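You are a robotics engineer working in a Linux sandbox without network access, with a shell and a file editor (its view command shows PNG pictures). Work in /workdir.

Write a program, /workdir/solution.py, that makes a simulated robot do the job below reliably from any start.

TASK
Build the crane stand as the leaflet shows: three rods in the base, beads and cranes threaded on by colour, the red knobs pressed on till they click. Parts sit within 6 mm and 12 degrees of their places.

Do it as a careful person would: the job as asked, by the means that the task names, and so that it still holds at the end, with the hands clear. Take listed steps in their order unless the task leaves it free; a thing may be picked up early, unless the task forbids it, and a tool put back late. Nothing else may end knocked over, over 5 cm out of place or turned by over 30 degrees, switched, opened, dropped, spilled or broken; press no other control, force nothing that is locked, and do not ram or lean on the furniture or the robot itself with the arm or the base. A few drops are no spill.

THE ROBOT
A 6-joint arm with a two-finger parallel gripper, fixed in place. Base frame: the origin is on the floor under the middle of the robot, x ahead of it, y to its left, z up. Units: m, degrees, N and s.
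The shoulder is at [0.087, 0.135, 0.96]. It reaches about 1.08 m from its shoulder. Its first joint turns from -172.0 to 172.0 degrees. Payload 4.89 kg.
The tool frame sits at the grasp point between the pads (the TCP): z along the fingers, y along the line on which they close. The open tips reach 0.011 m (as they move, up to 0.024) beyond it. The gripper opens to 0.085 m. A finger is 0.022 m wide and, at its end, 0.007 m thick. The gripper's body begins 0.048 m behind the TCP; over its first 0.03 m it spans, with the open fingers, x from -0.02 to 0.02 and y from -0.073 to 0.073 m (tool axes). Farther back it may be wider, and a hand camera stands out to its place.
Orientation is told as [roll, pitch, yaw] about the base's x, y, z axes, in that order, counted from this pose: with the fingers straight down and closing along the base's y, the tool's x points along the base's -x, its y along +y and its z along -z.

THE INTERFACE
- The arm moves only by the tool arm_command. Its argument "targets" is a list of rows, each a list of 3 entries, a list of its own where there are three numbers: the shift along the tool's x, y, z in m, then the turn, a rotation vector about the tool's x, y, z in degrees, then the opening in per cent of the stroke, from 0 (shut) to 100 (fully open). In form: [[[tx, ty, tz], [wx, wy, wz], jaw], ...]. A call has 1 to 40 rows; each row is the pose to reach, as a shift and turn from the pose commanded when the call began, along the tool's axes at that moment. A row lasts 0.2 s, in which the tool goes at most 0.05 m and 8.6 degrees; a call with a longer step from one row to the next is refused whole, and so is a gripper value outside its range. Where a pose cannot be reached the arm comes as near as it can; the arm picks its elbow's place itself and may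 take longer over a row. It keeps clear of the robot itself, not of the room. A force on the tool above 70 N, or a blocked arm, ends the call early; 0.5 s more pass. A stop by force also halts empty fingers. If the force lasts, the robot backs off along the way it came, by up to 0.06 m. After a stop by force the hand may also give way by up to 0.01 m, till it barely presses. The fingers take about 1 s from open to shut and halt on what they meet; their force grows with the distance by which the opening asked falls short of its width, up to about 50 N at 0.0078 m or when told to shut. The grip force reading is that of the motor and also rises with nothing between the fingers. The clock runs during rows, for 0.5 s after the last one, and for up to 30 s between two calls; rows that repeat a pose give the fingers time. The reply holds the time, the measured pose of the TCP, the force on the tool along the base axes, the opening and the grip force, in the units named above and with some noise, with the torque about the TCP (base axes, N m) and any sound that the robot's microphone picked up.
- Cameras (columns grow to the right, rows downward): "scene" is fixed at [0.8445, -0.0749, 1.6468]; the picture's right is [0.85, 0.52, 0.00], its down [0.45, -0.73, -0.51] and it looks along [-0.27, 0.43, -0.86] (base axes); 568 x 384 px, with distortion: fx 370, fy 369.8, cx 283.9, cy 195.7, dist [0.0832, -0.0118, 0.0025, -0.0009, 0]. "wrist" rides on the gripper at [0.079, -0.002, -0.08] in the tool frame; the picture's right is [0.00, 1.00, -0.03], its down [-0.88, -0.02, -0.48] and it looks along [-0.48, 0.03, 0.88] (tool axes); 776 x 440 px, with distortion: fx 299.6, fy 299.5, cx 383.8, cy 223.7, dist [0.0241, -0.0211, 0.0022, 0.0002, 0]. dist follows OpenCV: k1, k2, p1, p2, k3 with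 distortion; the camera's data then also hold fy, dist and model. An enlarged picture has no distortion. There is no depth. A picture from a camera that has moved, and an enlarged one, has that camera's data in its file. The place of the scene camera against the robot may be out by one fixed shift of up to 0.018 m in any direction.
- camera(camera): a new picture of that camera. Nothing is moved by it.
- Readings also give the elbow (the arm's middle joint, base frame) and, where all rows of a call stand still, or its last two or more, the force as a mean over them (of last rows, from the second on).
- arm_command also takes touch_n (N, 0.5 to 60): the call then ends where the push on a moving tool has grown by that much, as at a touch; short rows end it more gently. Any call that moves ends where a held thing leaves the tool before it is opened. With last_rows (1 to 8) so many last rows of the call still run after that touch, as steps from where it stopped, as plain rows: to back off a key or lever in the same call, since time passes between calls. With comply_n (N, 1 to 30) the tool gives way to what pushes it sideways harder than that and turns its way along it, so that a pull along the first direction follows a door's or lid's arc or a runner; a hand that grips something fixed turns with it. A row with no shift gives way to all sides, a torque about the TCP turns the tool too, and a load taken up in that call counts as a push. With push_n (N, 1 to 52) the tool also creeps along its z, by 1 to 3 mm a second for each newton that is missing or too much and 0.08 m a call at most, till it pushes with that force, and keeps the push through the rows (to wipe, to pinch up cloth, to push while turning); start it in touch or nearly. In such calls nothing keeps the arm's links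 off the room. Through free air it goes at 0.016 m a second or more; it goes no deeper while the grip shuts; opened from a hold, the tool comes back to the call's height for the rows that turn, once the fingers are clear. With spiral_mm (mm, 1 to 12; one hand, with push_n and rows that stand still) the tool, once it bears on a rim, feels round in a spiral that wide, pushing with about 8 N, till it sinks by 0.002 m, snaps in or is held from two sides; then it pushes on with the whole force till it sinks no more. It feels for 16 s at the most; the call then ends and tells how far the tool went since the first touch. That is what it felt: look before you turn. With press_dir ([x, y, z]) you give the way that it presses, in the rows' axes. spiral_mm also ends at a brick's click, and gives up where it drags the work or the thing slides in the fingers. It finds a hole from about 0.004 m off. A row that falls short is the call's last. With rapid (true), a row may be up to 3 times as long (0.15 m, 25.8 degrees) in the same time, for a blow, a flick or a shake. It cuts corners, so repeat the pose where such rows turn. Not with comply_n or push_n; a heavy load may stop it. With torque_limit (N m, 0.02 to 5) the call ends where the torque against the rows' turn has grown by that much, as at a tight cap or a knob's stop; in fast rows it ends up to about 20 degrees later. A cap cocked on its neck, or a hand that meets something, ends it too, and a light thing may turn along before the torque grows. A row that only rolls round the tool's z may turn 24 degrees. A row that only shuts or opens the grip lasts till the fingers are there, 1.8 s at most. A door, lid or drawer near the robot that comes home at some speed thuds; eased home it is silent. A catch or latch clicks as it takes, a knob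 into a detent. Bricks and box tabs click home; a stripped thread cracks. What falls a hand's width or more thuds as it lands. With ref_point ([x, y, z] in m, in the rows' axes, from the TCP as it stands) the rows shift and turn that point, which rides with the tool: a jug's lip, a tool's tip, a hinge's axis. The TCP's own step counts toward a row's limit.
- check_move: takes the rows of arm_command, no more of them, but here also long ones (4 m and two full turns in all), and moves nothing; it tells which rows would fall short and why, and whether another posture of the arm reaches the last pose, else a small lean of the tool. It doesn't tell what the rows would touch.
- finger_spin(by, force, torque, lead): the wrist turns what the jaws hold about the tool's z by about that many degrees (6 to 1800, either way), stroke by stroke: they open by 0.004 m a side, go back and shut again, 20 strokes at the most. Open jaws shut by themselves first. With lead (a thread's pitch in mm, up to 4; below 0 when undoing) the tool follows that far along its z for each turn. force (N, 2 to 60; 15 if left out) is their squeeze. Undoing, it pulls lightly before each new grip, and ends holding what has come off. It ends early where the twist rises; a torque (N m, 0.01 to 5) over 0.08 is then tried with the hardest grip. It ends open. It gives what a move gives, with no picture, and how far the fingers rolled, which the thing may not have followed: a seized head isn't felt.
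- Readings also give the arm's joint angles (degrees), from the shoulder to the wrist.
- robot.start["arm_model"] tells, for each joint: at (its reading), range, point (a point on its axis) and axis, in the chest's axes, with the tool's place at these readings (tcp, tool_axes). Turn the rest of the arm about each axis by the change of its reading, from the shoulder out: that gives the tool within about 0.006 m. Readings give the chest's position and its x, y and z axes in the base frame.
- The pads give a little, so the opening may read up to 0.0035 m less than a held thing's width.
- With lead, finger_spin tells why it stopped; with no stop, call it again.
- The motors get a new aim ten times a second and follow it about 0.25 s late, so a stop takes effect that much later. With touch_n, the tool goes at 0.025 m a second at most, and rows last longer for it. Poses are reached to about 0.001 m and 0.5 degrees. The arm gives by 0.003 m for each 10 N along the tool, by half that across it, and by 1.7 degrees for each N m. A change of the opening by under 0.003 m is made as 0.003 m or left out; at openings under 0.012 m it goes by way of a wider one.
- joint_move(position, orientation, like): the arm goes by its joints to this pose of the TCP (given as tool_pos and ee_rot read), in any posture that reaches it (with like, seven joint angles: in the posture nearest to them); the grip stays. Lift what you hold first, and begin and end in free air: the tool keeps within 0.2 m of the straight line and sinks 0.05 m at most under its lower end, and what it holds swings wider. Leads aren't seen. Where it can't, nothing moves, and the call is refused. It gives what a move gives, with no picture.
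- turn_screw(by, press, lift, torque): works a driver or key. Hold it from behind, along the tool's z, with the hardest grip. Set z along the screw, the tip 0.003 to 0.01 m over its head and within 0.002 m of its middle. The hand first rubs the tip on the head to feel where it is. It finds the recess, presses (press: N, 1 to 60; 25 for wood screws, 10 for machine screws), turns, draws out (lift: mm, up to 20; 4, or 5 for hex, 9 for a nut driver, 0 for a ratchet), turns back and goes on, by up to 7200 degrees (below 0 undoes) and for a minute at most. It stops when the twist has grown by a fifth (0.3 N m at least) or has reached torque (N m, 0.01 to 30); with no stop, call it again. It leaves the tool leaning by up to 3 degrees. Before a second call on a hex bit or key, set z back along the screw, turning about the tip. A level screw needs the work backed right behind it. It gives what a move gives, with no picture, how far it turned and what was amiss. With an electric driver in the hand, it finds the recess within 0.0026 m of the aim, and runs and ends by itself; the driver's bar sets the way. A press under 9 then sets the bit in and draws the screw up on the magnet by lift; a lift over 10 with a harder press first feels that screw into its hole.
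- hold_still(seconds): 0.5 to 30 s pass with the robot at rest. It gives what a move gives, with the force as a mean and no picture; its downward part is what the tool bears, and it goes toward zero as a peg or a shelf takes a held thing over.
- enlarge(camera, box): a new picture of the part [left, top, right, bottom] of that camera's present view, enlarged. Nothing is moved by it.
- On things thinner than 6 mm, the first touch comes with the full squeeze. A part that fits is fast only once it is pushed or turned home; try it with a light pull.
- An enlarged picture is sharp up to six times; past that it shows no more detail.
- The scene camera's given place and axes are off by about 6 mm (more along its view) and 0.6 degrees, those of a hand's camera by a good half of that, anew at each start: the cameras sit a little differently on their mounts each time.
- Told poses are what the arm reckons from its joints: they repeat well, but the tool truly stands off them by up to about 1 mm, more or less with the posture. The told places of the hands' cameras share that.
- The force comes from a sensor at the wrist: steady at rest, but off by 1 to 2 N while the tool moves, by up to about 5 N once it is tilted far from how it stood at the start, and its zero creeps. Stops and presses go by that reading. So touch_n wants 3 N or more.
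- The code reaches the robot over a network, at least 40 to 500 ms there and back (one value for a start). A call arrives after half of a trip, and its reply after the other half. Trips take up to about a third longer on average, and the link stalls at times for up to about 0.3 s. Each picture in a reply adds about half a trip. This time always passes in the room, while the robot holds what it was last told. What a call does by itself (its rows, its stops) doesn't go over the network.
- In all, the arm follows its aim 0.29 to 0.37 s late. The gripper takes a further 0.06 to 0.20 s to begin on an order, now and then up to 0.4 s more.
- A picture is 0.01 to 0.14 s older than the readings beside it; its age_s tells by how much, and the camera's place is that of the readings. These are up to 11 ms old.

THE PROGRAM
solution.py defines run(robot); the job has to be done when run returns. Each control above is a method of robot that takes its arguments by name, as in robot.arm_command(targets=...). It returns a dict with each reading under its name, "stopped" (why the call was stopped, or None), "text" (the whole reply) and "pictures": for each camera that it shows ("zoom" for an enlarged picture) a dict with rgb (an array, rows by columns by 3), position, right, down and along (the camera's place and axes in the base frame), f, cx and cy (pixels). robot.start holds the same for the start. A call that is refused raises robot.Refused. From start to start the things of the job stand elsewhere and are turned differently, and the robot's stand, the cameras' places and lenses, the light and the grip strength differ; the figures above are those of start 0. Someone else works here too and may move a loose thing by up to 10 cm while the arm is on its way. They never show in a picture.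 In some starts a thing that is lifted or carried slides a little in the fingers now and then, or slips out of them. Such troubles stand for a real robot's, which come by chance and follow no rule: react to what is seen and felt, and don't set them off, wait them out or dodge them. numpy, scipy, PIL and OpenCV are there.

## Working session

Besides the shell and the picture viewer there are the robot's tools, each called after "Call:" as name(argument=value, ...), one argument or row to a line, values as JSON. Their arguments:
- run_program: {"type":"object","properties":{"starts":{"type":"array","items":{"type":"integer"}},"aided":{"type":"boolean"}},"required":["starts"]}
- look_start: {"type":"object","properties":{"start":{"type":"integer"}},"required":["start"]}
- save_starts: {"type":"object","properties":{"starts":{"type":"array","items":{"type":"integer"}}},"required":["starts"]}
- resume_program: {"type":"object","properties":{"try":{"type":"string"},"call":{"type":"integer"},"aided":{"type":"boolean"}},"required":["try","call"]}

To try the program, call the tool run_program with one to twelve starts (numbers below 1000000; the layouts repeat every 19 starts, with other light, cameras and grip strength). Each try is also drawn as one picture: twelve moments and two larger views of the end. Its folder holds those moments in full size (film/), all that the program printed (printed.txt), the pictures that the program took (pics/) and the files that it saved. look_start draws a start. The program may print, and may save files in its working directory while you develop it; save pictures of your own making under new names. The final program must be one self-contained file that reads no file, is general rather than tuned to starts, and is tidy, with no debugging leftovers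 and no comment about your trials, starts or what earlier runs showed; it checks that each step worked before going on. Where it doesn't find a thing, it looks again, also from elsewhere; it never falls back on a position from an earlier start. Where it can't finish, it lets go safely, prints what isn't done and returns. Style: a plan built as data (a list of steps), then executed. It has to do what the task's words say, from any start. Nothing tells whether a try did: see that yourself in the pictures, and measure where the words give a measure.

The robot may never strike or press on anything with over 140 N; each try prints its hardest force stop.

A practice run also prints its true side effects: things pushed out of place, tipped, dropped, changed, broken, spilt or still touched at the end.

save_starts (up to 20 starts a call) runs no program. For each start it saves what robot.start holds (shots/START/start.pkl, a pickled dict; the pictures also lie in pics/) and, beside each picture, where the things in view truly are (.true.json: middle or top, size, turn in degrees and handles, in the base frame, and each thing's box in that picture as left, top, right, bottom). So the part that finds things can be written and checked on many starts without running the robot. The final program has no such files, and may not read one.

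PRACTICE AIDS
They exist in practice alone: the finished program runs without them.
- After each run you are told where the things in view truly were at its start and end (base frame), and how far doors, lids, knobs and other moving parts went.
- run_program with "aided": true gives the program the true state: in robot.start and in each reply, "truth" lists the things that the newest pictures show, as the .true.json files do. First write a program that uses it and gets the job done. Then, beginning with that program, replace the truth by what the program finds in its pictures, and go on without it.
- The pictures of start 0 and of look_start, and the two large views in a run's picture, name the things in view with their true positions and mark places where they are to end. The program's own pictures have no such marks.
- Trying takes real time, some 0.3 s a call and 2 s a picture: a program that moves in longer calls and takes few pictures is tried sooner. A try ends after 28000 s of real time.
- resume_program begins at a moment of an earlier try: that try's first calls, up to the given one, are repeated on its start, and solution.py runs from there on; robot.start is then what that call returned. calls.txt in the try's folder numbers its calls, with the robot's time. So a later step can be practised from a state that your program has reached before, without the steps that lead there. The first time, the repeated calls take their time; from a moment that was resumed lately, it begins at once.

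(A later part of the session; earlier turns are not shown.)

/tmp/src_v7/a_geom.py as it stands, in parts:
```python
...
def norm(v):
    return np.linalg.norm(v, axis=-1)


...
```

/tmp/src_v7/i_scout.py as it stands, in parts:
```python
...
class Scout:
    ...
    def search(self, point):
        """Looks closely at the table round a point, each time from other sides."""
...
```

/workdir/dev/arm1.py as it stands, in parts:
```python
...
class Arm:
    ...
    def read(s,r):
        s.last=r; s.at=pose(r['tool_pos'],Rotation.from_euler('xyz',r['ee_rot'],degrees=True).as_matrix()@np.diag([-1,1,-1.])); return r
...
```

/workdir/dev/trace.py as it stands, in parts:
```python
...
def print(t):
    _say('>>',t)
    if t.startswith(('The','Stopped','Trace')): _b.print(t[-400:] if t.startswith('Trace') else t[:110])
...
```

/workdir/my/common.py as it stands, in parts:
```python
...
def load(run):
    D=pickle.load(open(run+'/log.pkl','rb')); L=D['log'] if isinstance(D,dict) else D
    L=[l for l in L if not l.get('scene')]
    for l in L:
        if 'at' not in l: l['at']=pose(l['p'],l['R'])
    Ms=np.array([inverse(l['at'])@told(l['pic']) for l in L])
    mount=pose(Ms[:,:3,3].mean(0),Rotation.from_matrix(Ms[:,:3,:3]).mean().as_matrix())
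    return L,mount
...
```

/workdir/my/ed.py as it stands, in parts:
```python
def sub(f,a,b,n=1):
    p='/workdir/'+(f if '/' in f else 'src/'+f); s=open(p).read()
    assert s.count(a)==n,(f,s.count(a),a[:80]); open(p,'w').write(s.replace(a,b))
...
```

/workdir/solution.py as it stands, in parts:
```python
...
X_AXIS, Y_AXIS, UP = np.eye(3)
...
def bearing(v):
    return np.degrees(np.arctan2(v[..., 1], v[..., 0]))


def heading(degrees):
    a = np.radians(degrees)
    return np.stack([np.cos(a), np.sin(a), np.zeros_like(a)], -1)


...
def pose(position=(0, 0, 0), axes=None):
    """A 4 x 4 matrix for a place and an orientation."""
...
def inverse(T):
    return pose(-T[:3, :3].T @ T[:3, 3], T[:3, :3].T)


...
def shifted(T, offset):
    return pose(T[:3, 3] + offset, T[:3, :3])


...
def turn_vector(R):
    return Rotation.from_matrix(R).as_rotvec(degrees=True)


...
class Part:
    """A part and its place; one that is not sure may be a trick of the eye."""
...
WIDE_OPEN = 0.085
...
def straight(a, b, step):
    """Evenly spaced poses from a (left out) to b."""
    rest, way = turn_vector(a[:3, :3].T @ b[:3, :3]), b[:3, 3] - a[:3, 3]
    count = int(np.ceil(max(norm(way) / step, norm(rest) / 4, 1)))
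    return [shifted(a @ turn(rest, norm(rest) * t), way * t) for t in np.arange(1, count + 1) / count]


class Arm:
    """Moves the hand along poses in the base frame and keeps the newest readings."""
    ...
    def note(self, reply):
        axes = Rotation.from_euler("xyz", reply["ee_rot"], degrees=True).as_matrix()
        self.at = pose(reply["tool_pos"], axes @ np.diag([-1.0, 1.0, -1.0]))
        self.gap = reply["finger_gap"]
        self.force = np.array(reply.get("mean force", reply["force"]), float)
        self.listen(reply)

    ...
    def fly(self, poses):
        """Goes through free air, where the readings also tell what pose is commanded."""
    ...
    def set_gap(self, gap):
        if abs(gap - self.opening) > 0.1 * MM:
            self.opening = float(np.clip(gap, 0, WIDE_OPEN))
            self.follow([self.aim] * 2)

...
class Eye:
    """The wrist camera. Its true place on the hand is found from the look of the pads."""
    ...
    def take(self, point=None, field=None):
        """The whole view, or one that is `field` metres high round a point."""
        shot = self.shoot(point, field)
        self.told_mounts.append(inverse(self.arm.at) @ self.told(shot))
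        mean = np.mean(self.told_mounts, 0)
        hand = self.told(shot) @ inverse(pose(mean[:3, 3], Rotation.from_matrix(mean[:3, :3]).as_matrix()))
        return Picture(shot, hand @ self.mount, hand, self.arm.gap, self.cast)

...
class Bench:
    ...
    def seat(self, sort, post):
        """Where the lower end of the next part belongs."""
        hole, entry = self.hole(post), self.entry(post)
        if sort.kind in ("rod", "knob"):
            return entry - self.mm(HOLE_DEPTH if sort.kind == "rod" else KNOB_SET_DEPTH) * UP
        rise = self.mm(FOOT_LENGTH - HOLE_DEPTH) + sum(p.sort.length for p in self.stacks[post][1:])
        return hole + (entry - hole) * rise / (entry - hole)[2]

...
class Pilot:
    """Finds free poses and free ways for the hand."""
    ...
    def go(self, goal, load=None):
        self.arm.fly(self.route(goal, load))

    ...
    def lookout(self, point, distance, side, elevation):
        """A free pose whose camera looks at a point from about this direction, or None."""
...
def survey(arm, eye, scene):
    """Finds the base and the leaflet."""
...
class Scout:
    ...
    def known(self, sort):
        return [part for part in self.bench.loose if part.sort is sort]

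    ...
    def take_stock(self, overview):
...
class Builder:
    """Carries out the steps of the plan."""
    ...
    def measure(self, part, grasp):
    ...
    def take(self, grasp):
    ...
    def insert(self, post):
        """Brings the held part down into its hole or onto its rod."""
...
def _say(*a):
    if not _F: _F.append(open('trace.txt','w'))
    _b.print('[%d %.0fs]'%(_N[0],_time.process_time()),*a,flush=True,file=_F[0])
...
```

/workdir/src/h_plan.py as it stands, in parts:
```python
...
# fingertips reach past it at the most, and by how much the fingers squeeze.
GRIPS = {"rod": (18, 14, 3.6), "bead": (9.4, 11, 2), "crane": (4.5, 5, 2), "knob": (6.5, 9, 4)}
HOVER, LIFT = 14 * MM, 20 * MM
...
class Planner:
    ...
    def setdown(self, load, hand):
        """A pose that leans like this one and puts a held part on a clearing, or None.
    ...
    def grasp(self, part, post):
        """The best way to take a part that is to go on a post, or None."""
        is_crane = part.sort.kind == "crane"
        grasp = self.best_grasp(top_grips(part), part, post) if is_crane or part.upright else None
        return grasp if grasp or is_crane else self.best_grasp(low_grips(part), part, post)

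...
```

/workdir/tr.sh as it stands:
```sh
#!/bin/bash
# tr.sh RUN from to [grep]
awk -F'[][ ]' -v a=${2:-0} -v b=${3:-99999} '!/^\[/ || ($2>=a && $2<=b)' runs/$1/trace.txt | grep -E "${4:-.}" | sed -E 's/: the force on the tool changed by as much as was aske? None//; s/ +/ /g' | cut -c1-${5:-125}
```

Call:
run_program(
  starts=[2012,2013,2014,2015,2016,2017,2018,2019,2020,2021,2022,2023],
)

```text
start 2012: the program ran to its end; ended at 978 s after 442 calls; force stops 0; side effects: none; picture: runs/030_start2012/film.png
truly, at the start (base frame, m): slate crane base middle [0.553, 0.465, 0.748], turned -20.0 degrees; brass rod middle [0.77, 0.326, 0.815], turned -83.0 degrees; white paper bead middle [0.765, 0.117, 0.755], turned -55.0 degrees; small red crane middle [0.35, 0.787, 0.766], turned 40.0 degrees; white paper bead middle [0.735, 0.342, 0.755], turned -130.0 degrees; small green crane middle [0.196, 0.656, 0.766], turned 40.0 degrees; brass rod middle [0.827, 0.327, 0.815], turned 100.0 degrees; white paper bead middle [0.705, 0.206, 0.755], turned -79.0 degrees; small yellow crane middle [0.35, 0.631, 0.766], turned 40.0 degrees; white paper bead middle [0.657, 0.211, 0.755], turned -59.0 degrees; small orange crane middle [0.273, 0.565, 0.766], turned 40.0 degrees; brass rod middle [0.865, 0.279, 0.815], turned -14.0 degrees; white paper bead middle [0.613, 0.142, 0.755], turned -135.0 degrees; small purple crane middle [0.427, 0.696, 0.766], turned 40.0 degrees; white paper bead middle [0.844, 0.189, 0.755], turned -111.0 degrees; small blue crane middle [0.273, 0.722, 0.766], turned 40.0 degrees
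truly, at the end (base frame, m): slate crane base middle [0.553, 0.465, 0.748], turned -20.0 degrees; white paper bead middle [0.663, 0.424, 0.832], turned 19.0 degrees; small red crane middle [0.444, 0.507, 0.812], turned -16.0 degrees; white paper bead middle [0.553, 0.466, 0.774], turned -121.0 degrees; small green crane middle [0.443, 0.507, 0.869], turned -21.0 degrees; white paper bead middle [0.553, 0.466, 0.832], turned -19.0 degrees; small yellow crane middle [0.553, 0.466, 0.812], turned -20.0 degrees; white paper bead middle [0.443, 0.507, 0.832], turned -44.0 degrees; small orange crane middle [0.554, 0.466, 0.869], turned -19.0 degrees; brass rod middle [0.663, 0.424, 0.815], turned 1.0 degrees; white paper bead middle [0.444, 0.506, 0.774], turned -90.0 degrees; small purple crane middle [0.663, 0.424, 0.812], turned -21.0 degrees; white paper bead middle [0.663, 0.424, 0.774], turned -91.0 degrees; small blue crane middle [0.663, 0.425, 0.869], turned -21.0 degrees; red end knob middle [0.663, 0.424, 0.89], turned -148.0 degrees; red end knob middle [0.553, 0.466, 0.889], turned 159.0 degrees
The crane stand is built.

start 2013: the program ran to its end; ended at 1027 s after 528 calls; force stops 0; side effects: none; picture: runs/030_start2013/film.png
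truly, at the start (base frame, m): slate crane base middle [0.691, 0.451, 0.754], turned -88.0 degrees; brass rod middle [0.921, 0.334, 0.818], turned -56.0 degrees; white paper bead middle [0.753, 0.24, 0.753], turned 99.0 degrees; small red crane middle [0.513, 0.79, 0.772], turned 49.0 degrees; white paper bead middle [0.839, 0.321, 0.753], turned 157.0 degrees; small blue crane middle [0.449, 0.718, 0.772], turned 49.0 degrees; brass rod middle [0.955, 0.306, 0.818], turned 47.0 degrees; white paper bead middle [0.856, 0.194, 0.761], turned 94.0 degrees; small yellow crane middle [0.535, 0.644, 0.772], turned 49.0 degrees; white paper bead middle [0.844, 0.226, 0.761], turned 46.0 degrees; small orange crane middle [0.471, 0.571, 0.772], turned 49.0 degrees; brass rod middle [1.006, 0.219, 0.818], turned 173.0 degrees; white paper bead middle [0.75, 0.164, 0.761], turned -38.0 degrees; small green crane middle [0.318, 0.693, 0.766], turned 165.0 degrees; white paper bead middle [0.807, 0.136, 0.761], turned 87.0 degrees; small purple crane middle [0.598, 0.716, 0.772], turned 49.0 degrees
truly, at the end (base frame, m): slate crane base middle [0.691, 0.451, 0.754], turned -88.0 degrees; white paper bead middle [0.695, 0.34, 0.834], turned 10.0 degrees; small red crane middle [0.687, 0.562, 0.815], turned -86.0 degrees; white paper bead middle [0.695, 0.34, 0.78], turned -156.0 degrees; small blue crane middle [0.688, 0.563, 0.87], turned -88.0 degrees; brass rod middle [0.695, 0.34, 0.818], turned 47.0 degrees; white paper bead middle [0.692, 0.451, 0.834], turned 63.0 degrees; small yellow crane middle [0.691, 0.451, 0.815], turned -88.0 degrees; white paper bead middle [0.688, 0.563, 0.834], turned 106.0 degrees; small orange crane middle [0.692, 0.451, 0.87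], turned -88.0 degrees; white paper bead middle [0.687, 0.563, 0.78], turned -4.0 degrees; small green crane middle [0.694, 0.34, 0.815], turned -87.0 degrees; white paper bead middle [0.691, 0.452, 0.78], turned 92.0 degrees; small purple crane middle [0.695, 0.34, 0.87], turned -88.0 degrees; red end knob middle [0.691, 0.451, 0.889], turned 170.0 degrees; red end knob middle [0.695, 0.34, 0.89], turned 41.0 degrees
The crane stand is built.

start 2014: the program ran to its end; ended at 942 s after 440 calls; force stops 0; side effects: none; picture: runs/030_start2014/film.png
truly, at the start (base frame, m): slate crane base middle [0.603, 0.394, 0.754], turned -49.0 degrees; brass rod middle [0.834, 0.298, 0.822], turned -14.0 degrees; white paper bead middle [0.732, 0.181, 0.761], turned -123.0 degrees; small red crane middle [0.491, 0.753, 0.764], turned -126.0 degrees; white paper bead middle [0.725, 0.106, 0.761], turned 120.0 degrees; small purple crane middle [0.431, 0.646, 0.772], turned 47.0 degrees; brass rod middle [0.88, 0.265, 0.822], turned 66.0 degrees; white paper bead middle [0.799, 0.14, 0.761], turned -20.0 degrees; small yellow crane middle [0.362, 0.571, 0.772], turned 47.0 degrees; white paper bead middle [0.785, 0.221, 0.761], turned 8.0 degrees; small orange crane middle [0.292, 0.496, 0.772], turned 47.0 degrees; brass rod middle [0.93, 0.249, 0.822], turned 76.0 degrees; white paper bead middle [0.815, 0.105, 0.761], turned -147.0 degrees; small blue crane middle [0.274, 0.652, 0.772], turned 47.0 degrees; white paper bead middle [0.898, 0.152, 0.761], turned -79.0 degrees; small green crane middle [0.204, 0.577, 0.772], turned 47.0 degrees
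truly, at the end (base frame, m): slate crane base middle [0.603, 0.394, 0.754], turned -49.0 degrees; white paper bead middle [0.68, 0.306, 0.839], turned -151.0 degrees; small red crane middle [0.526, 0.483, 0.818], turned -49.0 degrees; white paper bead middle [0.603, 0.394, 0.781], turned 141.0 degrees; small purple crane middle [0.525, 0.483, 0.876], turned -48.0 degrees; white paper bead middle [0.68, 0.306, 0.781], turned 31.0 degrees; small yellow crane middle [0.603, 0.394, 0.818], turned -49.0 degrees; white paper bead middle [0.603, 0.394, 0.839], turned -5.0 degrees; small orange crane middle [0.602, 0.394, 0.876], turned -50.0 degrees; white paper bead middle [0.525, 0.483, 0.839], turned -119.0 degrees; small blue crane middle [0.681, 0.306, 0.818], turned -49.0 degrees; white paper bead middle [0.525, 0.483, 0.781], turned -41.0 degrees; small green crane middle [0.68, 0.306, 0.876], turned -49.0 degrees; red end knob middle [0.525, 0.483, 0.896], turned -116.0 degrees; red end knob middle [0.681, 0.306, 0.896], turned 175.0 degrees; red end knob middle [0.603, 0.394, 0.896], turned -175.0 degrees
The crane stand is built.

start 2015: the program ran to its end; ended at 915 s after 443 calls; force stops 0; side effects: none; picture: runs/030_start2015/film.png
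truly, at the start (base frame, m): slate crane base middle [0.569, 0.378, 0.748], turned 129.0 degrees; brass rod middle [0.796, 0.257, 0.814], turned -78.0 degrees; white paper bead middle [0.693, 0.158, 0.754], turned -28.0 degrees; small red crane middle [0.411, 0.729, 0.766], turned 39.0 degrees; white paper bead middle [0.732, 0.095, 0.754], turned 114.0 degrees; small blue crane middle [0.333, 0.667, 0.766], turned 39.0 degrees; brass rod middle [0.811, 0.234, 0.814], turned 96.0 degrees; white paper bead middle [0.746, -0.002, 0.754], turned -127.0 degrees; small yellow crane middle [0.407, 0.575, 0.766], turned 39.0 degrees; white paper bead middle [0.764, 0.188, 0.754], turned 160.0 degrees; small orange crane middle [0.329, 0.512, 0.766], turned 39.0 degrees; brass rod middle [0.875, 0.177, 0.814], turned -148.0 degrees; white paper bead middle [0.626, 0.066, 0.754], turned 83.0 degrees; small green crane middle [0.255, 0.604, 0.766], turned 39.0 degrees; white paper bead middle [0.795, 0.081, 0.754], turned 90.0 degrees; small purple crane middle [0.485, 0.637, 0.766], turned 39.0 degrees
truly, at the end (base frame, m): slate crane base middle [0.569, 0.378, 0.748], turned 129.0 degrees; white paper bead middle [0.641, 0.287, 0.831], turned -72.0 degrees; small red crane middle [0.497, 0.468, 0.811], turned -52.0 degrees; white paper bead middle [0.569, 0.378, 0.831], turned 99.0 degrees; small blue crane middle [0.497, 0.468, 0.868], turned -51.0 degrees; brass rod middle [0.569, 0.378, 0.814], turned 139.0 degrees; white paper bead middle [0.497, 0.468, 0.774], turned -81.0 degrees; small yellow crane middle [0.569, 0.378, 0.811], turned -50.0 degrees; white paper bead middle [0.569, 0.378, 0.774], turned 178.0 degrees; small orange crane middle [0.569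, 0.377, 0.868], turned -52.0 degrees; white paper bead middle [0.642, 0.287, 0.774], turned 95.0 degrees; small green crane middle [0.642, 0.287, 0.811], turned -52.0 degrees; white paper bead middle [0.497, 0.468, 0.831], turned 87.0 degrees; small purple crane middle [0.642, 0.287, 0.868], turned -51.0 degrees; red end knob middle [0.497, 0.468, 0.889], turned 147.0 degrees; red end knob middle [0.641, 0.287, 0.887], turned -103.0 degrees
The crane stand is built.

start 2016: the program ran to its end; ended at 917 s after 455 calls; force stops 0; side effects: none; picture: runs/030_start2016/film.png
truly, at the start (base frame, m): slate crane base middle [0.595, 0.422, 0.762], turned 63.0 degrees; brass rod middle [0.848, 0.279, 0.825], turned -81.0 degrees; white paper bead middle [0.698, 0.135, 0.768], turned 47.0 degrees; small red crane middle [0.42, 0.721, 0.779], turned 44.0 degrees; white paper bead middle [0.779, 0.302, 0.761], turned -150.0 degrees; small purple crane middle [0.497, 0.64, 0.779], turned 44.0 degrees; brass rod middle [0.877, 0.215, 0.825], turned -51.0 degrees; white paper bead middle [0.763, 0.088, 0.768], turned -158.0 degrees; small yellow crane middle [0.428, 0.574, 0.779], turned 44.0 degrees; white paper bead middle [0.824, 0.143, 0.768], turned -85.0 degrees; small orange crane middle [0.359, 0.509, 0.779], turned 44.0 degrees; brass rod middle [0.947, 0.18, 0.825], turned 164.0 degrees; white paper bead middle [0.778, 0.065, 0.768], turned 6.0 degrees; small blue crane middle [0.351, 0.655, 0.779], turned 44.0 degrees; white paper bead middle [0.711, 0.096, 0.768], turned 19.0 degrees; small green crane middle [0.187, 0.622, 0.772], turned 104.0 degrees
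truly, at the end (base frame, m): slate crane base middle [0.595, 0.422, 0.762], turned 63.0 degrees; white paper bead middle [0.545, 0.325, 0.787], turned 62.0 degrees; small red crane middle [0.647, 0.52, 0.822], turned -117.0 degrees; white paper bead middle [0.646, 0.52, 0.787], turned -129.0 degrees; small purple crane middle [0.646, 0.52, 0.876], turned -117.0 degrees; white paper bead middle [0.595, 0.422, 0.841], turned -127.0 degrees; small yellow crane middle [0.595, 0.423, 0.822], turned -117.0 degrees; white paper bead middle [0.647, 0.52, 0.841], turned -100.0 degrees; small orange crane middle [0.595, 0.423, 0.876], turned -117.0 degrees; brass rod middle [0.545, 0.324, 0.825], turned 178.0 degrees; white paper bead middle [0.545, 0.324, 0.841], turned 21.0 degrees; small blue crane middle [0.545, 0.324, 0.822], turned -117.0 degrees; white paper bead middle [0.596, 0.423, 0.787], turned 60.0 degrees; small green crane middle [0.545, 0.325, 0.876], turned -115.0 degrees; red end knob middle [0.595, 0.422, 0.895], turned -17.0 degrees; red end knob middle [0.646, 0.52, 0.896], turned 104.0 degrees
The crane stand is built.

start 2017: the program ran to its end; ended at 946 s after 455 calls; force stops 0; side effects: none; picture: runs/030_start2017/film.png
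truly, at the start (base frame, m): slate crane base middle [0.595, 0.5, 0.748], turned -41.0 degrees; brass rod middle [0.852, 0.355, 0.813], turned 28.0 degrees; white paper bead middle [0.732, 0.286, 0.755], turned -152.0 degrees; small red crane middle [0.395, 0.801, 0.766], turned 35.0 degrees; white paper bead middle [0.76, 0.35, 0.747], turned -159.0 degrees; small blue crane middle [0.315, 0.745, 0.766], turned 35.0 degrees; brass rod middle [0.887, 0.307, 0.813], turned -81.0 degrees; white paper bead middle [0.807, 0.252, 0.755], turned 11.0 degrees; small yellow crane middle [0.381, 0.651, 0.766], turned 35.0 degrees; white paper bead middle [0.722, 0.222, 0.755], turned 116.0 degrees; small purple crane middle [0.461, 0.708, 0.766], turned 35.0 degrees; brass rod middle [0.961, 0.288, 0.813], turned 165.0 degrees; white paper bead middle [0.89, 0.155, 0.755], turned -33.0 degrees; small orange crane middle [0.261, 0.635, 0.766], turned 121.0 degrees; white paper bead middle [0.84, 0.237, 0.755], turned -22.0 degrees; small green crane middle [0.2, 0.677, 0.766], turned -61.0 degrees
truly, at the end (base frame, m): slate crane base middle [0.595, 0.5, 0.748], turned -41.0 degrees; white paper bead middle [0.682, 0.426, 0.774], turned -111.0 degrees; small red crane middle [0.51, 0.574, 0.81], turned -41.0 degrees; white paper bead middle [0.595, 0.501, 0.774], turned -139.0 degrees; small blue crane middle [0.51, 0.574, 0.865], turned -40.0 degrees; white paper bead middle [0.509, 0.574, 0.829], turned 23.0 degrees; small yellow crane middle [0.595, 0.5, 0.81], turned -41.0 degrees; white paper bead middle [0.595, 0.5, 0.829], turned 139.0 degrees; small purple crane middle [0.596, 0.5, 0.865], turned -42.0 degrees; white paper bead middle [0.51, 0.574, 0.774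], turned 23.0 degrees; small orange crane middle [0.681, 0.426, 0.81], turned -41.0 degrees; white paper bead middle [0.681, 0.426, 0.829], turned -40.0 degrees; small green crane middle [0.681, 0.427, 0.865], turned -43.0 degrees; red end knob middle [0.681, 0.426, 0.885], turned 127.0 degrees; red end knob middle [0.595, 0.5, 0.885], turned 61.0 degrees; red end knob middle [0.51, 0.574, 0.885], turned -146.0 degrees
The crane stand is built.

start 2018: the program ran to its end; ended at 838 s after 435 calls; force stops 0; side effects: none; picture: runs/030_start2018/film.png
truly, at the start (base frame, m): slate crane base middle [0.24, 0.646, 0.764], turned 54.0 degrees; brass rod middle [0.524, 0.763, 0.83], turned -84.0 degrees; white paper bead middle [0.461, 0.561, 0.77], turned 24.0 degrees; small red crane middle [-0.087, 0.769, 0.782], turned 85.0 degrees; white paper bead middle [0.488, 0.674, 0.77], turned -41.0 degrees; small purple crane middle [0.03, 0.758, 0.782], turned 85.0 degrees; brass rod middle [0.578, 0.743, 0.83], turned -144.0 degrees; white paper bead middle [0.571, 0.596, 0.77], turned -154.0 degrees; small yellow crane middle [0.02, 0.659, 0.782], turned 85.0 degrees; white paper bead middle [0.544, 0.603, 0.77], turned 81.0 degrees; small blue crane middle [-0.096, 0.67, 0.782], turned 85.0 degrees; brass rod middle [0.63, 0.706, 0.83], turned -90.0 degrees; white paper bead middle [0.519, 0.536, 0.77], turned -148.0 degrees; small green crane middle [-0.19, 0.518, 0.776], turned 120.0 degrees; white paper bead middle [0.646, 0.59, 0.77], turned -26.0 degrees; small orange crane middle [0.011, 0.56, 0.782], turned 85.0 degrees
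truly, at the end (base frame, m): slate crane base middle [0.24, 0.646, 0.764], turned 54.0 degrees; white paper bead middle [0.174, 0.553, 0.79], turned 29.0 degrees; small red crane middle [0.173, 0.553, 0.827], turned 55.0 degrees; white paper bead middle [0.24, 0.647, 0.79], turned -21.0 degrees; small purple crane middle [0.173, 0.553, 0.883], turned 54.0 degrees; white paper bead middle [0.308, 0.74, 0.847], turned -154.0 degrees; small yellow crane middle [0.241, 0.647, 0.827], turned 53.0 degrees; white paper bead middle [0.241, 0.646, 0.847], turned 139.0 degrees; small blue crane middle [0.24, 0.646, 0.883], turned 54.0 degrees; white paper bead middle [0.308, 0.74, 0.79], turned -152.0 degrees; small green crane middle [0.307, 0.739, 0.827], turned 55.0 degrees; white paper bead middle [0.173, 0.553, 0.847], turned -7.0 degrees; small orange crane middle [0.307, 0.74, 0.883], turned 55.0 degrees; red end knob middle [0.173, 0.553, 0.903], turned 164.0 degrees; red end knob middle [0.307, 0.74, 0.904], turned 79.0 degrees; red end knob middle [0.24, 0.646, 0.903], turned -56.0 degrees
The crane stand is built.

start 2019: the program ran to its end; ended at 885 s after 433 calls; force stops 0; side effects: none; picture: runs/030_start2019/film.png
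truly, at the start (base frame, m): slate crane base middle [0.54, 0.425, 0.745], turned -74.0 degrees; brass rod middle [0.769, 0.387, 0.811], turned -21.0 degrees; white paper bead middle [0.786, 0.315, 0.752], turned 82.0 degrees; small red crane middle [0.336, 0.779, 0.763], turned 45.0 degrees; white paper bead middle [0.718, 0.373, 0.752], turned -53.0 degrees; small green crane middle [0.134, 0.653, 0.763], turned 48.0 degrees; brass rod middle [0.818, 0.36, 0.811], turned 59.0 degrees; white paper bead middle [0.744, 0.222, 0.752], turned -66.0 degrees; small yellow crane middle [0.349, 0.625, 0.763], turned 45.0 degrees; white paper bead middle [0.792, 0.144, 0.752], turned -161.0 degrees; small orange crane middle [0.278, 0.554, 0.763], turned 45.0 degrees; brass rod middle [0.86, 0.357, 0.811], turned -95.0 degrees; white paper bead middle [0.695, 0.266, 0.752], turned -84.0 degrees; small purple crane middle [0.42, 0.696, 0.763], turned 45.0 degrees; white paper bead middle [0.89, 0.295, 0.752], turned -140.0 degrees; small blue crane middle [0.265, 0.708, 0.763], turned 45.0 degrees
truly, at the end (base frame, m): slate crane base middle [0.54, 0.425, 0.745], turned -74.0 degrees; white paper bead middle [0.541, 0.424, 0.828], turned 53.0 degrees; small red crane middle [0.509, 0.536, 0.808], turned -75.0 degrees; white paper bead middle [0.572, 0.314, 0.771], turned -53.0 degrees; small green crane middle [0.509, 0.536, 0.865], turned -74.0 degrees; white paper bead middle [0.573, 0.313, 0.828], turned -127.0 degrees; small yellow crane middle [0.541, 0.425, 0.808], turned -74.0 degrees; white paper bead middle [0.509, 0.536, 0.771], turned -99.0 degrees; small orange crane middle [0.541, 0.425, 0.865], turned -74.0 degrees; white paper bead middle [0.54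, 0.424, 0.771], turned -80.0 degrees; small purple crane middle [0.573, 0.313, 0.808], turned -74.0 degrees; white paper bead middle [0.509, 0.536, 0.828], turned -111.0 degrees; small blue crane middle [0.572, 0.313, 0.865], turned -74.0 degrees; red end knob middle [0.541, 0.425, 0.885], turned 108.0 degrees; red end knob middle [0.509, 0.536, 0.885], turned -71.0 degrees; red end knob middle [0.572, 0.313, 0.885], turned -12.0 degrees
The crane stand is built.

start 2020: the program ran to its end; ended at 968 s after 452 calls; force stops 0; side effects: none; picture: runs/030_start2020/film.png
truly, at the start (base frame, m): slate crane base middle [0.616, 0.486, 0.761], turned -23.0 degrees; brass rod middle [0.886, 0.489, 0.828], turned -7.0 degrees; white paper bead middle [0.856, 0.193, 0.768], turned -177.0 degrees; small red crane middle [0.527, 0.858, 0.771], turned 117.0 degrees; white paper bead middle [0.808, 0.409, 0.768], turned 87.0 degrees; small blue crane middle [0.329, 0.759, 0.779], turned 49.0 degrees; brass rod middle [0.925, 0.417, 0.828], turned 109.0 degrees; white paper bead middle [0.845, 0.315, 0.768], turned 27.0 degrees; small yellow crane middle [0.42, 0.681, 0.779], turned 49.0 degrees; white paper bead middle [0.865, 0.384, 0.768], turned 67.0 degrees; small orange crane middle [0.354, 0.604, 0.779], turned 49.0 degrees; brass rod middle [0.949, 0.413, 0.828], turned 84.0 degrees; white paper bead middle [0.939, 0.263, 0.768], turned 22.0 degrees; small purple crane middle [0.486, 0.758, 0.779], turned 49.0 degrees; white paper bead middle [0.813, 0.214, 0.768], turned -113.0 degrees; small green crane middle [0.205, 0.707, 0.779], turned -63.0 degrees
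truly, at the end (base frame, m): slate crane base middle [0.616, 0.487, 0.761], turned -23.0 degrees; white paper bead middle [0.617, 0.487, 0.788], turned -150.0 degrees; small red crane middle [0.509, 0.533, 0.825], turned -23.0 degrees; white paper bead middle [0.616, 0.487, 0.845], turned 162.0 degrees; small blue crane middle [0.507, 0.533, 0.882], turned -21.0 degrees; white paper bead middle [0.508, 0.533, 0.788], turned 62.0 degrees; small yellow crane middle [0.616, 0.487, 0.825], turned -23.0 degrees; white paper bead middle [0.509, 0.533, 0.845], turned 157.0 degrees; small orange crane middle [0.616, 0.487, 0.882], turned -23.0 degrees; white paper bead middle [0.724, 0.44, 0.845], turned 37.0 degrees; small purple crane middle [0.724, 0.441, 0.825], turned -23.0 degrees; white paper bead middle [0.724, 0.441, 0.788], turned -77.0 degrees; small green crane middle [0.724, 0.44, 0.882], turned -23.0 degrees; red end knob middle [0.616, 0.487, 0.902], turned -91.0 degrees; red end knob middle [0.724, 0.441, 0.902], turned -39.0 degrees; red end knob middle [0.508, 0.533, 0.902], turned -9.0 degrees
The crane stand is built.

start 2021: the program ran to its end; ended at 1198 s after 514 calls; force stops 0; side effects: none; picture: runs/030_start2021/film.png
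truly, at the start (base frame, m): slate crane base middle [0.521, 0.347, 0.748], turned -135.0 degrees; brass rod middle [0.839, 0.204, 0.814], turned 60.0 degrees; white paper bead middle [0.672, 0.143, 0.747], turned 89.0 degrees; small red crane middle [0.455, 0.74, 0.758], turned -179.0 degrees; white paper bead middle [0.746, -0.037, 0.755], turned 53.0 degrees; small blue crane middle [0.325, 0.581, 0.766], turned 45.0 degrees; brass rod middle [0.852, 0.174, 0.814], turned -116.0 degrees; white paper bead middle [0.757, 0.038, 0.755], turned 176.0 degrees; small yellow crane middle [0.406, 0.498, 0.766], turned 45.0 degrees; white paper bead middle [0.812, 0.127, 0.755], turned -26.0 degrees; small orange crane middle [0.336, 0.429, 0.766], turned 45.0 degrees; brass rod middle [0.904, 0.172, 0.814], turned -45.0 degrees; white paper bead middle [0.89, 0.06, 0.755], turned 9.0 degrees; small purple crane middle [0.477, 0.568, 0.766], turned 45.0 degrees; white paper bead middle [0.887, 0.097, 0.755], turned 21.0 degrees; small green crane middle [0.255, 0.512, 0.766], turned 45.0 degrees
truly, at the end (base frame, m): slate crane base middle [0.521, 0.347, 0.748], turned -135.0 degrees; white paper bead middle [0.603, 0.428, 0.774], turned 118.0 degrees; small red crane middle [0.441, 0.267, 0.811], turned 44.0 degrees; white paper bead middle [0.522, 0.347, 0.774], turned 97.0 degrees; small blue crane middle [0.44, 0.267, 0.867], turned 45.0 degrees; white paper bead middle [0.441, 0.267, 0.83], turned -153.0 degrees; small yellow crane middle [0.521, 0.347, 0.811], turned 46.0 degrees; small orange crane middle [0.521, 0.348, 0.867], turned 45.0 degrees; white paper bead middle [0.521, 0.347, 0.83], turned 145.0 degrees; small purple crane middle [0.602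, 0.427, 0.811], turned 46.0 degrees; white paper bead middle [0.603, 0.428, 0.83], turned 7.0 degrees; small green crane middle [0.603, 0.428, 0.867], turned 44.0 degrees; red end knob middle [0.441, 0.267, 0.887], turned -65.0 degrees; red end knob middle [0.521, 0.347, 0.886], turned -163.0 degrees; red end knob middle [0.602, 0.427, 0.886], turned 71.0 degrees; crane board middle [0.366, 0.539, 0.743], turned -45.0 degrees
The crane stand is built.

start 2022: the program ran to its end; ended at 840 s after 442 calls; force stops 0; side effects: none; picture: runs/030_start2022/film.png
truly, at the start (base frame, m): slate crane base middle [0.583, 0.466, 0.757], turned -39.0 degrees; brass rod middle [0.823, 0.335, 0.821], turned -83.0 degrees; white paper bead middle [0.746, 0.243, 0.764], turned -69.0 degrees; small red crane middle [0.391, 0.788, 0.774], turned 49.0 degrees; white paper bead middle [0.714, 0.209, 0.764], turned -103.0 degrees; small green crane middle [0.181, 0.67, 0.767], turned 120.0 degrees; brass rod middle [0.852, 0.302, 0.821], turned -34.0 degrees; white paper bead middle [0.82, 0.165, 0.764], turned -75.0 degrees; small yellow crane middle [0.414, 0.642, 0.774], turned 49.0 degrees; white paper bead middle [0.785, 0.299, 0.764], turned -171.0 degrees; small blue crane middle [0.329, 0.715, 0.774], turned 49.0 degrees; brass rod middle [0.905, 0.292, 0.821], turned -27.0 degrees; white paper bead middle [0.871, 0.158, 0.764], turned 27.0 degrees; small orange crane middle [0.352, 0.569, 0.774], turned 49.0 degrees; white paper bead middle [0.851, 0.228, 0.764], turned 48.0 degrees; small purple crane middle [0.477, 0.715, 0.774], turned 49.0 degrees
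truly, at the end (base frame, m): slate crane base middle [0.583, 0.466, 0.757], turned -39.0 degrees; white paper bead middle [0.583, 0.467, 0.837], turned -95.0 degrees; small red crane middle [0.496, 0.536, 0.818], turned -39.0 degrees; white paper bead middle [0.669, 0.397, 0.782], turned -107.0 degrees; small green crane middle [0.496, 0.536, 0.872], turned -39.0 degrees; white paper bead middle [0.583, 0.466, 0.782], turned -58.0 degrees; small yellow crane middle [0.583, 0.467, 0.818], turned -39.0 degrees; white paper bead middle [0.496, 0.536, 0.837], turned 170.0 degrees; small blue crane middle [0.583, 0.466, 0.872], turned -39.0 degrees; white paper bead middle [0.497, 0.537, 0.782], turned 79.0 degrees; small orange crane middle [0.669, 0.397, 0.818], turned -39.0 degrees; white paper bead middle [0.669, 0.397, 0.837], turned 137.0 degrees; small purple crane middle [0.668, 0.397, 0.872], turned -41.0 degrees; red end knob middle [0.669, 0.397, 0.891], turned -144.0 degrees; red end knob middle [0.497, 0.536, 0.891], turned 6.0 degrees; red end knob middle [0.583, 0.467, 0.891], turned -112.0 degrees
The crane stand is built.

start 2023: the program ran to its end; ended at 1163 s after 594 calls; force stops 0; side effects: crane knob1 on the floor; picture: runs/030_start2023/film.png
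truly, at the start (base frame, m): slate crane base middle [0.644, 0.416, 0.745], turned -169.0 degrees; brass rod middle [0.891, 0.308, 0.811], turned 21.0 degrees; white paper bead middle [0.762, 0.191, 0.752], turned 69.0 degrees; small red crane middle [0.46, 0.769, 0.763], turned 35.0 degrees; white paper bead middle [0.835, 0.29, 0.752], turned -39.0 degrees; small blue crane middle [0.379, 0.712, 0.763], turned 35.0 degrees; brass rod middle [0.941, 0.286, 0.811], turned 172.0 degrees; white paper bead middle [0.824, 0.05, 0.752], turned -109.0 degrees; small yellow crane middle [0.445, 0.616, 0.763], turned 35.0 degrees; white paper bead middle [0.885, 0.278, 0.752], turned -29.0 degrees; small orange crane middle [0.363, 0.56, 0.763], turned 35.0 degrees; brass rod middle [0.991, 0.215, 0.811], turned 92.0 degrees; white paper bead middle [0.874, 0.068, 0.752], turned 154.0 degrees; small green crane middle [0.297, 0.656, 0.763], turned 35.0 degrees; white paper bead middle [0.915, 0.199, 0.752], turned 132.0 degrees; small purple crane middle [0.527, 0.673, 0.763], turned 35.0 degrees
truly, at the end (base frame, m): slate crane base middle [0.644, 0.416, 0.745], turned -169.0 degrees; white paper bead middle [0.644, 0.416, 0.771], turned 86.0 degrees; small red crane middle [0.531, 0.394, 0.808], turned 11.0 degrees; white paper bead middle [0.532, 0.394, 0.771], turned -43.0 degrees; small blue crane middle [0.531, 0.394, 0.864], turned 12.0 degrees; white paper bead middle [0.645, 0.416, 0.828], turned -82.0 degrees; small yellow crane middle [0.644, 0.416, 0.808], turned 11.0 degrees; white paper bead middle [0.757, 0.438, 0.771], turned -59.0 degrees; small orange crane middle [0.644, 0.417, 0.864], turned 10.0 degrees; white paper bead middle [0.531,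 0.394, 0.828], turned -172.0 degrees; small green crane middle [0.756, 0.439, 0.808], turned 11.0 degrees; white paper bead middle [0.757, 0.438, 0.828], turned 162.0 degrees; small purple crane middle [0.757, 0.439, 0.864], turned 12.0 degrees; red end knob middle [0.644, 0.416, 0.884], turned -142.0 degrees; red end knob middle [0.531, 0.394, 0.884], turned 146.0 degrees
Stopped: no knob is to be seen. Not done: put the knob (right); press the knob (right); straighten the cranes.
```

```bash
cd /workdir && cat > sum2.sh <<'E'
#!/bin/bash
for d in runs/$1_*; do echo "== $(basename $d) $(grep -o "colours.*" $d/trace.txt | tr -d "',[]" | cut -c9-) snaps $(grep -c snap $d/trace.txt) strokes $(grep -c 'stroke ' $d/trace.txt)"; grep -E '>>|DROP|set down|SLID|FLIP|Error' $d/trace.txt | grep -v 'on purpose\|is built\.' | sed -E 's/ +/ /g; s/\.[0-9]+//g' | cut -c1-110 | awk '{k=$0; sub(/^\[[0-9]+ [0-9]+s\]/,"",k); if(k==p){n++}else{if(n)print "   x"n+1; n=0; print}; p=k}'; done
E
chmod +x sum2.sh; ./sum2.sh 030
```

```text
== 030_start2012 red yellow purple green orange blue snaps 3 strokes 1
[101 43s] load SLID bead 0 [ 0 0 -3] [-0 0 0. ]
== 030_start2013 red yellow green blue orange purple snaps 3 strokes 0
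[101 54s] >> put the bead (left): the fingers met something
[128 59s] >> put the bead (middle): the fingers met something
   x2
[162 67s] >> put the bead (right): the fingers met something
   x2
[288 94s] >> put the bead (middle): the fingers met something
[324 100s] >> put the bead (right): the fingers met something
== 030_start2014 red yellow blue purple orange green snaps 3 strokes 0
== 030_start2015 red yellow green blue orange purple snaps 3 strokes 0
[219 87s] >> put the bead (left): it is not where it was seen
== 030_start2016 red yellow blue purple orange green snaps 3 strokes 1
[239 78s] >> put the bead (middle): it is not where it was seen
== 030_start2017 red yellow orange blue purple green snaps 3 strokes 1
[199 86s] >> put the orange crane (right): it is not where it was seen
== 030_start2018 red yellow green purple blue orange snaps 3 strokes 0
== 030_start2019 red yellow purple green orange blue snaps 3 strokes 0
== 030_start2020 red yellow purple blue orange green snaps 3 strokes 1
== 030_start2021 red yellow purple blue orange green snaps 3 strokes 0
[245 80s] >> put the bead (middle): it slipped out of the fingers
   x2
[452 124s] >> put the knob (right): it slipped out of the fingers
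[467 142s] set down knob [732 312 744 ] lean 90 height 1
[467 142s] >> put the knob (right): it had to be set down for a better grip
== 030_start2022 red yellow orange green blue purple snaps 3 strokes 1
[121 43s] load SLID bead 0 [ 0 0. -2] [-0. 0 0. ]
== 030_start2023 red yellow green blue orange purple snaps 2 strokes 0
[84 47s] >> put the rod (right): it slipped out of the fingers
[157 61s] >> put the bead (right): it slipped out of the fingers
   x2
[491 141s] >> put the knob (right): it slipped out of the fingers
[593 177s] >> Stopped: no knob is to be seen. Not done: put the knob (right); press the knob (right); straight
```

```bash
cd /workdir && ./tr.sh 030_start2023 425 491 'take|stopped|thud|measure'; echo; ./tr.sh 030_start2013 90 335 'take |taken gap 1[345]|stopped|measure bead' | grep -B2 -A1 stopped | head -40; echo; grep -h "left the tool" runs/0{14,17,2[0-9],30}_*/trace.txt | wc -l; cd my; cat t_slips.py | head -30
```

```text
[448 123s] measure knob score 0.92/0.88 at [772.41 73.75 738.7 ] lean 0.0 yaw -0.0 moved [-0.33 0.8 -0.13]
[448 123s] take cost 0 tilt 0 skew 0 open 27.5 in [ 0. 0. 30.] q [ -5. 45. 84. 130. 90. -5.]
[452 123s] ! stopped in row 9: the held thing left the tool; the commanded pose is None [ 0.1 -0.9 0.3] [772.5 73.8 815.6]
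[453 123s] ! thud, thud [ 0.3 -0.9 0.8] [772.5 73.8 815.9]

[98 54s] measure bead score 0.89/0.88 at [838.89 321.29 736.11] lean 0.0 yaw 0.0 moved [-0.17 -0.51 0.35]
[98 54s] take cost 0 tilt -0 skew 0 open 24.7 in [ 0. 0. 34.] q [ 13. 61. 52. 114. 90. -2.]
[100 54s] ! stopped in row 9 [-1.5 0.3 0.4] [838.9 321.3 772.2]
[105 56s] measure bead score 0.91/0.91 at [750.03 164. 743.93] lean 0.0 yaw 0.0 moved [-0.13 -0.12 0.4 ]
--
[125 59s] measure bead score 0.90/0.88 at [839.07 321.5 736.16] lean 0.0 yaw 0.0 moved [0.18 0.21 0.04]
[125 59s] take cost 0 tilt -0 skew 0 open 24.7 in [ 0. 0. 34.] q [ 13. 61. 52. 114. 90. -2.]
[127 59s] ! stopped in row 9 [-1.3 0.4 1. ] [839.1 321.5 772.1]
[132 62s] measure bead score 0.92/0.90 at [752.34 240.4 736.49] lean 0.0 yaw 0.0 moved [-0.37 -0.3 0.48]
[132 62s] take cost 0 tilt -0 skew 0 open 24.7 in [ 0. 0. 34.] q [ 9. 47. 81. 128. 90. -6.]
[134 62s] ! stopped in row 9 [-1.1 1.1 -0.1] [752.5 240. 772.1]
[139 64s] measure bead score 0.93/0.92 at [808.11 133.47 744.21] lean 0.0 yaw -0.0 moved [ 0.37 -3.04 0.64]
--
[159 66s] measure bead score 0.88/0.87 at [838.71 321.41 736.55] lean 0.0 yaw -0.0 moved [-0.36 -0.1 0.39]
[159 67s] take cost 0 tilt -0 skew 0 open 24.7 in [ 0. 0. 34.] q [ 13. 61. 52. 114. 90. -2.]
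[161 67s] ! stopped in row 9 [-0.7 0.4 0.4] [838.7 321.1 772. ]
[166 68s] measure bead score 0.91/0.89 at [752.43 240.58 736.82] lean 0.0 yaw 0.0 moved [0.09 0.18 0.33]
[166 69s] take cost 0 tilt -0 skew 0 open 24.7 in [ 0. 0. 34.] q [ 9. 47. 81. 128. 90. -6.]
[168 69s] ! stopped in row 9 [-1.1 0.9 1.6] [753. 240.2 772.3]
[173 71s] measure bead score 0.89/0.89 at [838.61 321.59 736.77] lean 0.0 yaw -0.0 moved [-0.1 0.19 0.22]
--
[193 75s] take cost 54 tilt -20 skew 0 open 15.5 in [ 0. 0. 39.] q [ 48. 62. 54. 130. 76. -44.]
[213 82s] take cost 39 tilt -1 skew 0 open 15.5 in [ 0. 0. 38.] q [ 44. 53. 66. 119. 90. -5.]
[224 83s] ! stopped in row 29 [-1.4 -0.1 0.7] [692.1 451.5 839.1]
[235 87s] take cost 58 tilt 16 skew 0 open 15.5 in [ 0. 0. 45.] q [ 61. 54. 60. 100. 95. -52.]
--
[285 94s] measure bead score 0.90/0.86 at [752.42 240.41 736.3 ] lean 0.0 yaw 0.0 moved [-0.01 -0.17 -0.52]
[285 94s] take cost 0 tilt -0 skew 0 open 24.7 in [ 0. 0. 34.] q [ 9. 47. 81. 128. 90. -6.]
[287 94s] ! stopped in row 9 [-1.2 -0.1 0.3] [752.5 240.5 772. ]
[292 96s] measure bead score 0.92/0.92 at [856.46 192.04 743.87] lean 0.0 yaw -0.0 moved [ 0.33 -2.52 0.36]
[292 96s] take cost 2 tilt 0 skew 0 open 24.7 in [ 0. 0. 34.] q [ 4. 57. 59. 117. 90. -56.]
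[294 96s] ! stopped in row 11 [-1.1 1.2 1.5] [856.2 191.8 772.2]
[297 96s] taken gap 14.70 width 14.73
[321 99s] measure bead score 0.92/0.88 at [752.25 240.4 736.87] lean 0.0 yaw -0.0 moved [-0.17 -0.01 0.56]
[321 99s] take cost 0 tilt -0 skew 0 open 24.7 in [ 0. 0. 34.] q [ 9. 47. 81. 128. 90. -6.]
[323 100s] ! stopped in row 9 [-1.4 0.2 0.5] [751.9 240.3 772. ]

28
import glob,pickle,numpy as np,os,sys
for d in sorted(glob.glob('/workdir/runs/0[1-9]*')):
    if not os.path.exists(d+'/calls.pkl') or os.path.basename(d)[:3]<sys.argv[1]: continue
    st,L=pickle.load(open(d+'/calls.pkl','rb'))
    for i,(n,k,e) in enumerate(L):
        if 'left the tool' in str(e.get('stopped')):
            j=max(j for j in range(i) if L[j][0]=='arm_command' and len(L[j][1]['targets'])==2)
            print(os.path.basename(d),i+1,'calls since grip',i-j,'dt %.1f'%(e['clock']-L[j][2]['clock']),'gap %.1f'%(L[j][2]['finger_gap']*1000),'moved',((np.array(e['tool_pos'])-L[j][2]['tool_pos'])*1000).round(),e['stopped'][:18],'of',len(k['targets']))
```

```bash
cd /workdir/my && cat > t_roll.py <<'E'
import glob,re,numpy as np,os,pickle,sys
for d in sorted(glob.glob('/workdir/runs/'+(sys.argv[1] if len(sys.argv)>1 else '0[23]*'))):
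    T=open(d+'/trace.txt').read().split('\n'); part=None; base=None
    for i,l in enumerate(T):
        m=re.search(r'STEP put the (?:\w+ )?(\w+) \(',l)
        if m: part=m[1]
        m=re.search(r'measure \w+ score \S+ at \[(.*?)\]',l)
        if m: src=np.array(m[1].split(),float)
        if 'left the tool' in l and part in('bead','knob'):
            at=np.array(re.findall(r'\[([^\[\]]*)\]',l)[-1].split(),float); kind='slip'
        elif 'DROP' in l and part in('bead','knob') and os.path.exists(d+'/states.pkl'):
            S=pickle.load(open(d+'/states.pkl','rb')); B=S[max(S)][0]
            try: at=B[:3,:3]@np.array(re.findall(r'\[([^\[\]]*)\]',l)[-1].split(),float)+B[:3,3]*1000; kind='drop'
            except Exception: continue
        else: continue
        nxt=next((re.search(r'at \[(.*?)\] lean (\S+)',x) for x in T[i:] if re.search(f'measure {part} score',x)),None)
        if nxt: p=np.array(nxt[1].split(),float); r='%4.0f lean %3.0f'%(np.linalg.norm((p-at)[:2]),float(nxt[2]))
        else: r='none'
        print(kind,part,'h %3.0f'%(at[2]-src[2]-27),'carried %3.0f'%np.linalg.norm((at-src)[:2]),'rolled',r,os.path.basename(d))
E
python t_roll.py | sort
```

```text
drop bead h  46 carried 187 rolled    1 lean   0 024_start8
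drop bead h  48 carried 401 rolled    4 lean   0 024_start7
drop bead h 111 carried 130 rolled  160 lean   0 023_start0
drop bead h 133 carried 221 rolled   53 lean   0 023_start2
drop bead h 144 carried 171 rolled   62 lean  90 023_start2
drop bead h 168 carried 180 rolled   18 lean   0 023_start3
drop bead h 168 carried 210 rolled   48 lean   0 023_start3
drop bead h 168 carried 382 rolled  330 lean   0 022_start1002
drop bead h 170 carried 366 rolled   22 lean   0 023_start4
drop bead h 172 carried 269 rolled  296 lean   0 023_start4
drop bead h 174 carried 114 rolled   46 lean  96 023_start1
drop bead h 174 carried 288 rolled   17 lean   0 023_start1
drop bead h 177 carried 124 rolled   31 lean  86 023_start0
drop knob h  54 carried  40 rolled  189 lean   0 023_start3
drop knob h  59 carried 396 rolled    2 lean   0 024_start7
drop knob h  88 carried 405 rolled    2 lean   0 024_start8
drop knob h 100 carried 139 rolled   66 lean   0 023_start4
drop knob h 165 carried 318 rolled  269 lean  89 023_start2
drop knob h 167 carried 327 rolled  446 lean   0 022_start1002
drop knob h 170 carried 218 rolled  340 lean   0 023_start0
slip bead h   2 carried   0 rolled   54 lean   0 030_start2023
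slip bead h   4 carried   0 rolled  179 lean   0 029_start2011
slip bead h  12 carried   0 rolled  236 lean   0 030_start2023
slip bead h  13 carried   1 rolled   47 lean   0 029_start2008
slip bead h  19 carried   0 rolled  165 lean   0 024_start8
slip bead h  25 carried 222 rolled   14 lean  87 023_start0
slip bead h  34 carried   3 rolled  281 lean   0 021_start14
slip bead h  48 carried   0 rolled  342 lean   0 030_start2021
slip bead h  55 carried   1 rolled    0 lean   0 027_start10
slip bead h 151 carried 357 rolled  332 lean   0 024_start7
slip bead h 162 carried 395 rolled  370 lean   0 030_start2021
slip bead h 173 carried 506 rolled  451 lean   0 027_start9
slip bead h 201 carried 185 rolled  189 lean   0 021_start13
slip knob h  50 carried   0 rolled none 030_start2023
slip knob h  96 carried 137 rolled  105 lean  90 022_start13
slip knob h 104 carried 212 rolled  108 lean  91 030_start2021
slip knob h 115 carried 180 rolled  143 lean   0 029_start2011
slip knob h 166 carried 227 rolled  147 lean  89 023_start3
```

```bash
cd /workdir && python - <<'E'
import sys; sys.path.insert(0,'my')
from ed import *
sub('h_plan.py','"knob": (6.5, 9, 4)','"knob": (6.5, 9, 2)')
E
cat > dev/e12.py <<'E'

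# dev: how far do knobs roll when dropped on the move from a given height
def _run(robot):
    arm=Arm(robot); eye=Eye(robot,arm); B,ov=survey(arm,eye,robot.start["pictures"]["scene"]); b=Builder(Pilot(arm,eye,B)); b.scout.take_stock(ov)
    rng=np.random.default_rng(int(B.base[0,3]*1e6)); sort=B.sorts['knob']
    rod=Part(B.sorts['rod'],pose(B.seat(B.sorts['rod'],1))); B.stacks[1].append(rod)
    def knobs():
        arm.set_gap(WIDE_OPEN); b.pilot.go(b.pilot.lookout(B.base[:3,3],.45,0,80))
        return [np.array(t['centre']) for c in('wrist','scene') for t in robot.camera(camera=c)['truth'] if 'knob' in t['name']]
    old=[p.middle for p in b.scout.known(sort)]
    for part,h in zip(list(b.scout.known(sort)),rng.permutation([.014,.014,.11])):
        g=b.planner.grasp(part,1); b.measure(part,g); b.take(b.planner.grasp(part,1))
        there=shifted(b.planner.setdown(b.load,arm.aim),h*UP); d=heading(bearing(B.base[:3,3])+70)
        b.pilot.go(shifted(there,-.04*d),b.load)
        P=[shifted(there,x*d) for x in (-.03,-.015,.005,.025,.045,.06,.06)]; wide=.024
        rows=[[t[:3,3].tolist(),turn_vector(t[:3,:3]).tolist(),float(100*(arm.opening if i<2 else wide)/0.085)] for i,t in enumerate(inverse(arm.aim)@P)]
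        arm.note(robot.arm_command(targets=rows)); arm.aim=arm.at; arm.opening=wide; b.load=None
        arm.fly(straight(arm.aim,shifted(arm.aim,.05*UP),.02))
        new=[k for k in knobs() if all(norm(k-o)>.008 for o in old)]; old+=new
        _say('ROLL',h,('%.0f along %.0f'%(norm((new[0]-there[:3,3])[:2])*1000,(new[0]-there[:3,3])@d*1000)) if new else 'gone')
        if new: B.loose.append(Part(sort,pose(new[0]-.009*UP)))
E
./build.sh; cat dev/e12.py >> solution.py
```

```text
2510 solution.py
```

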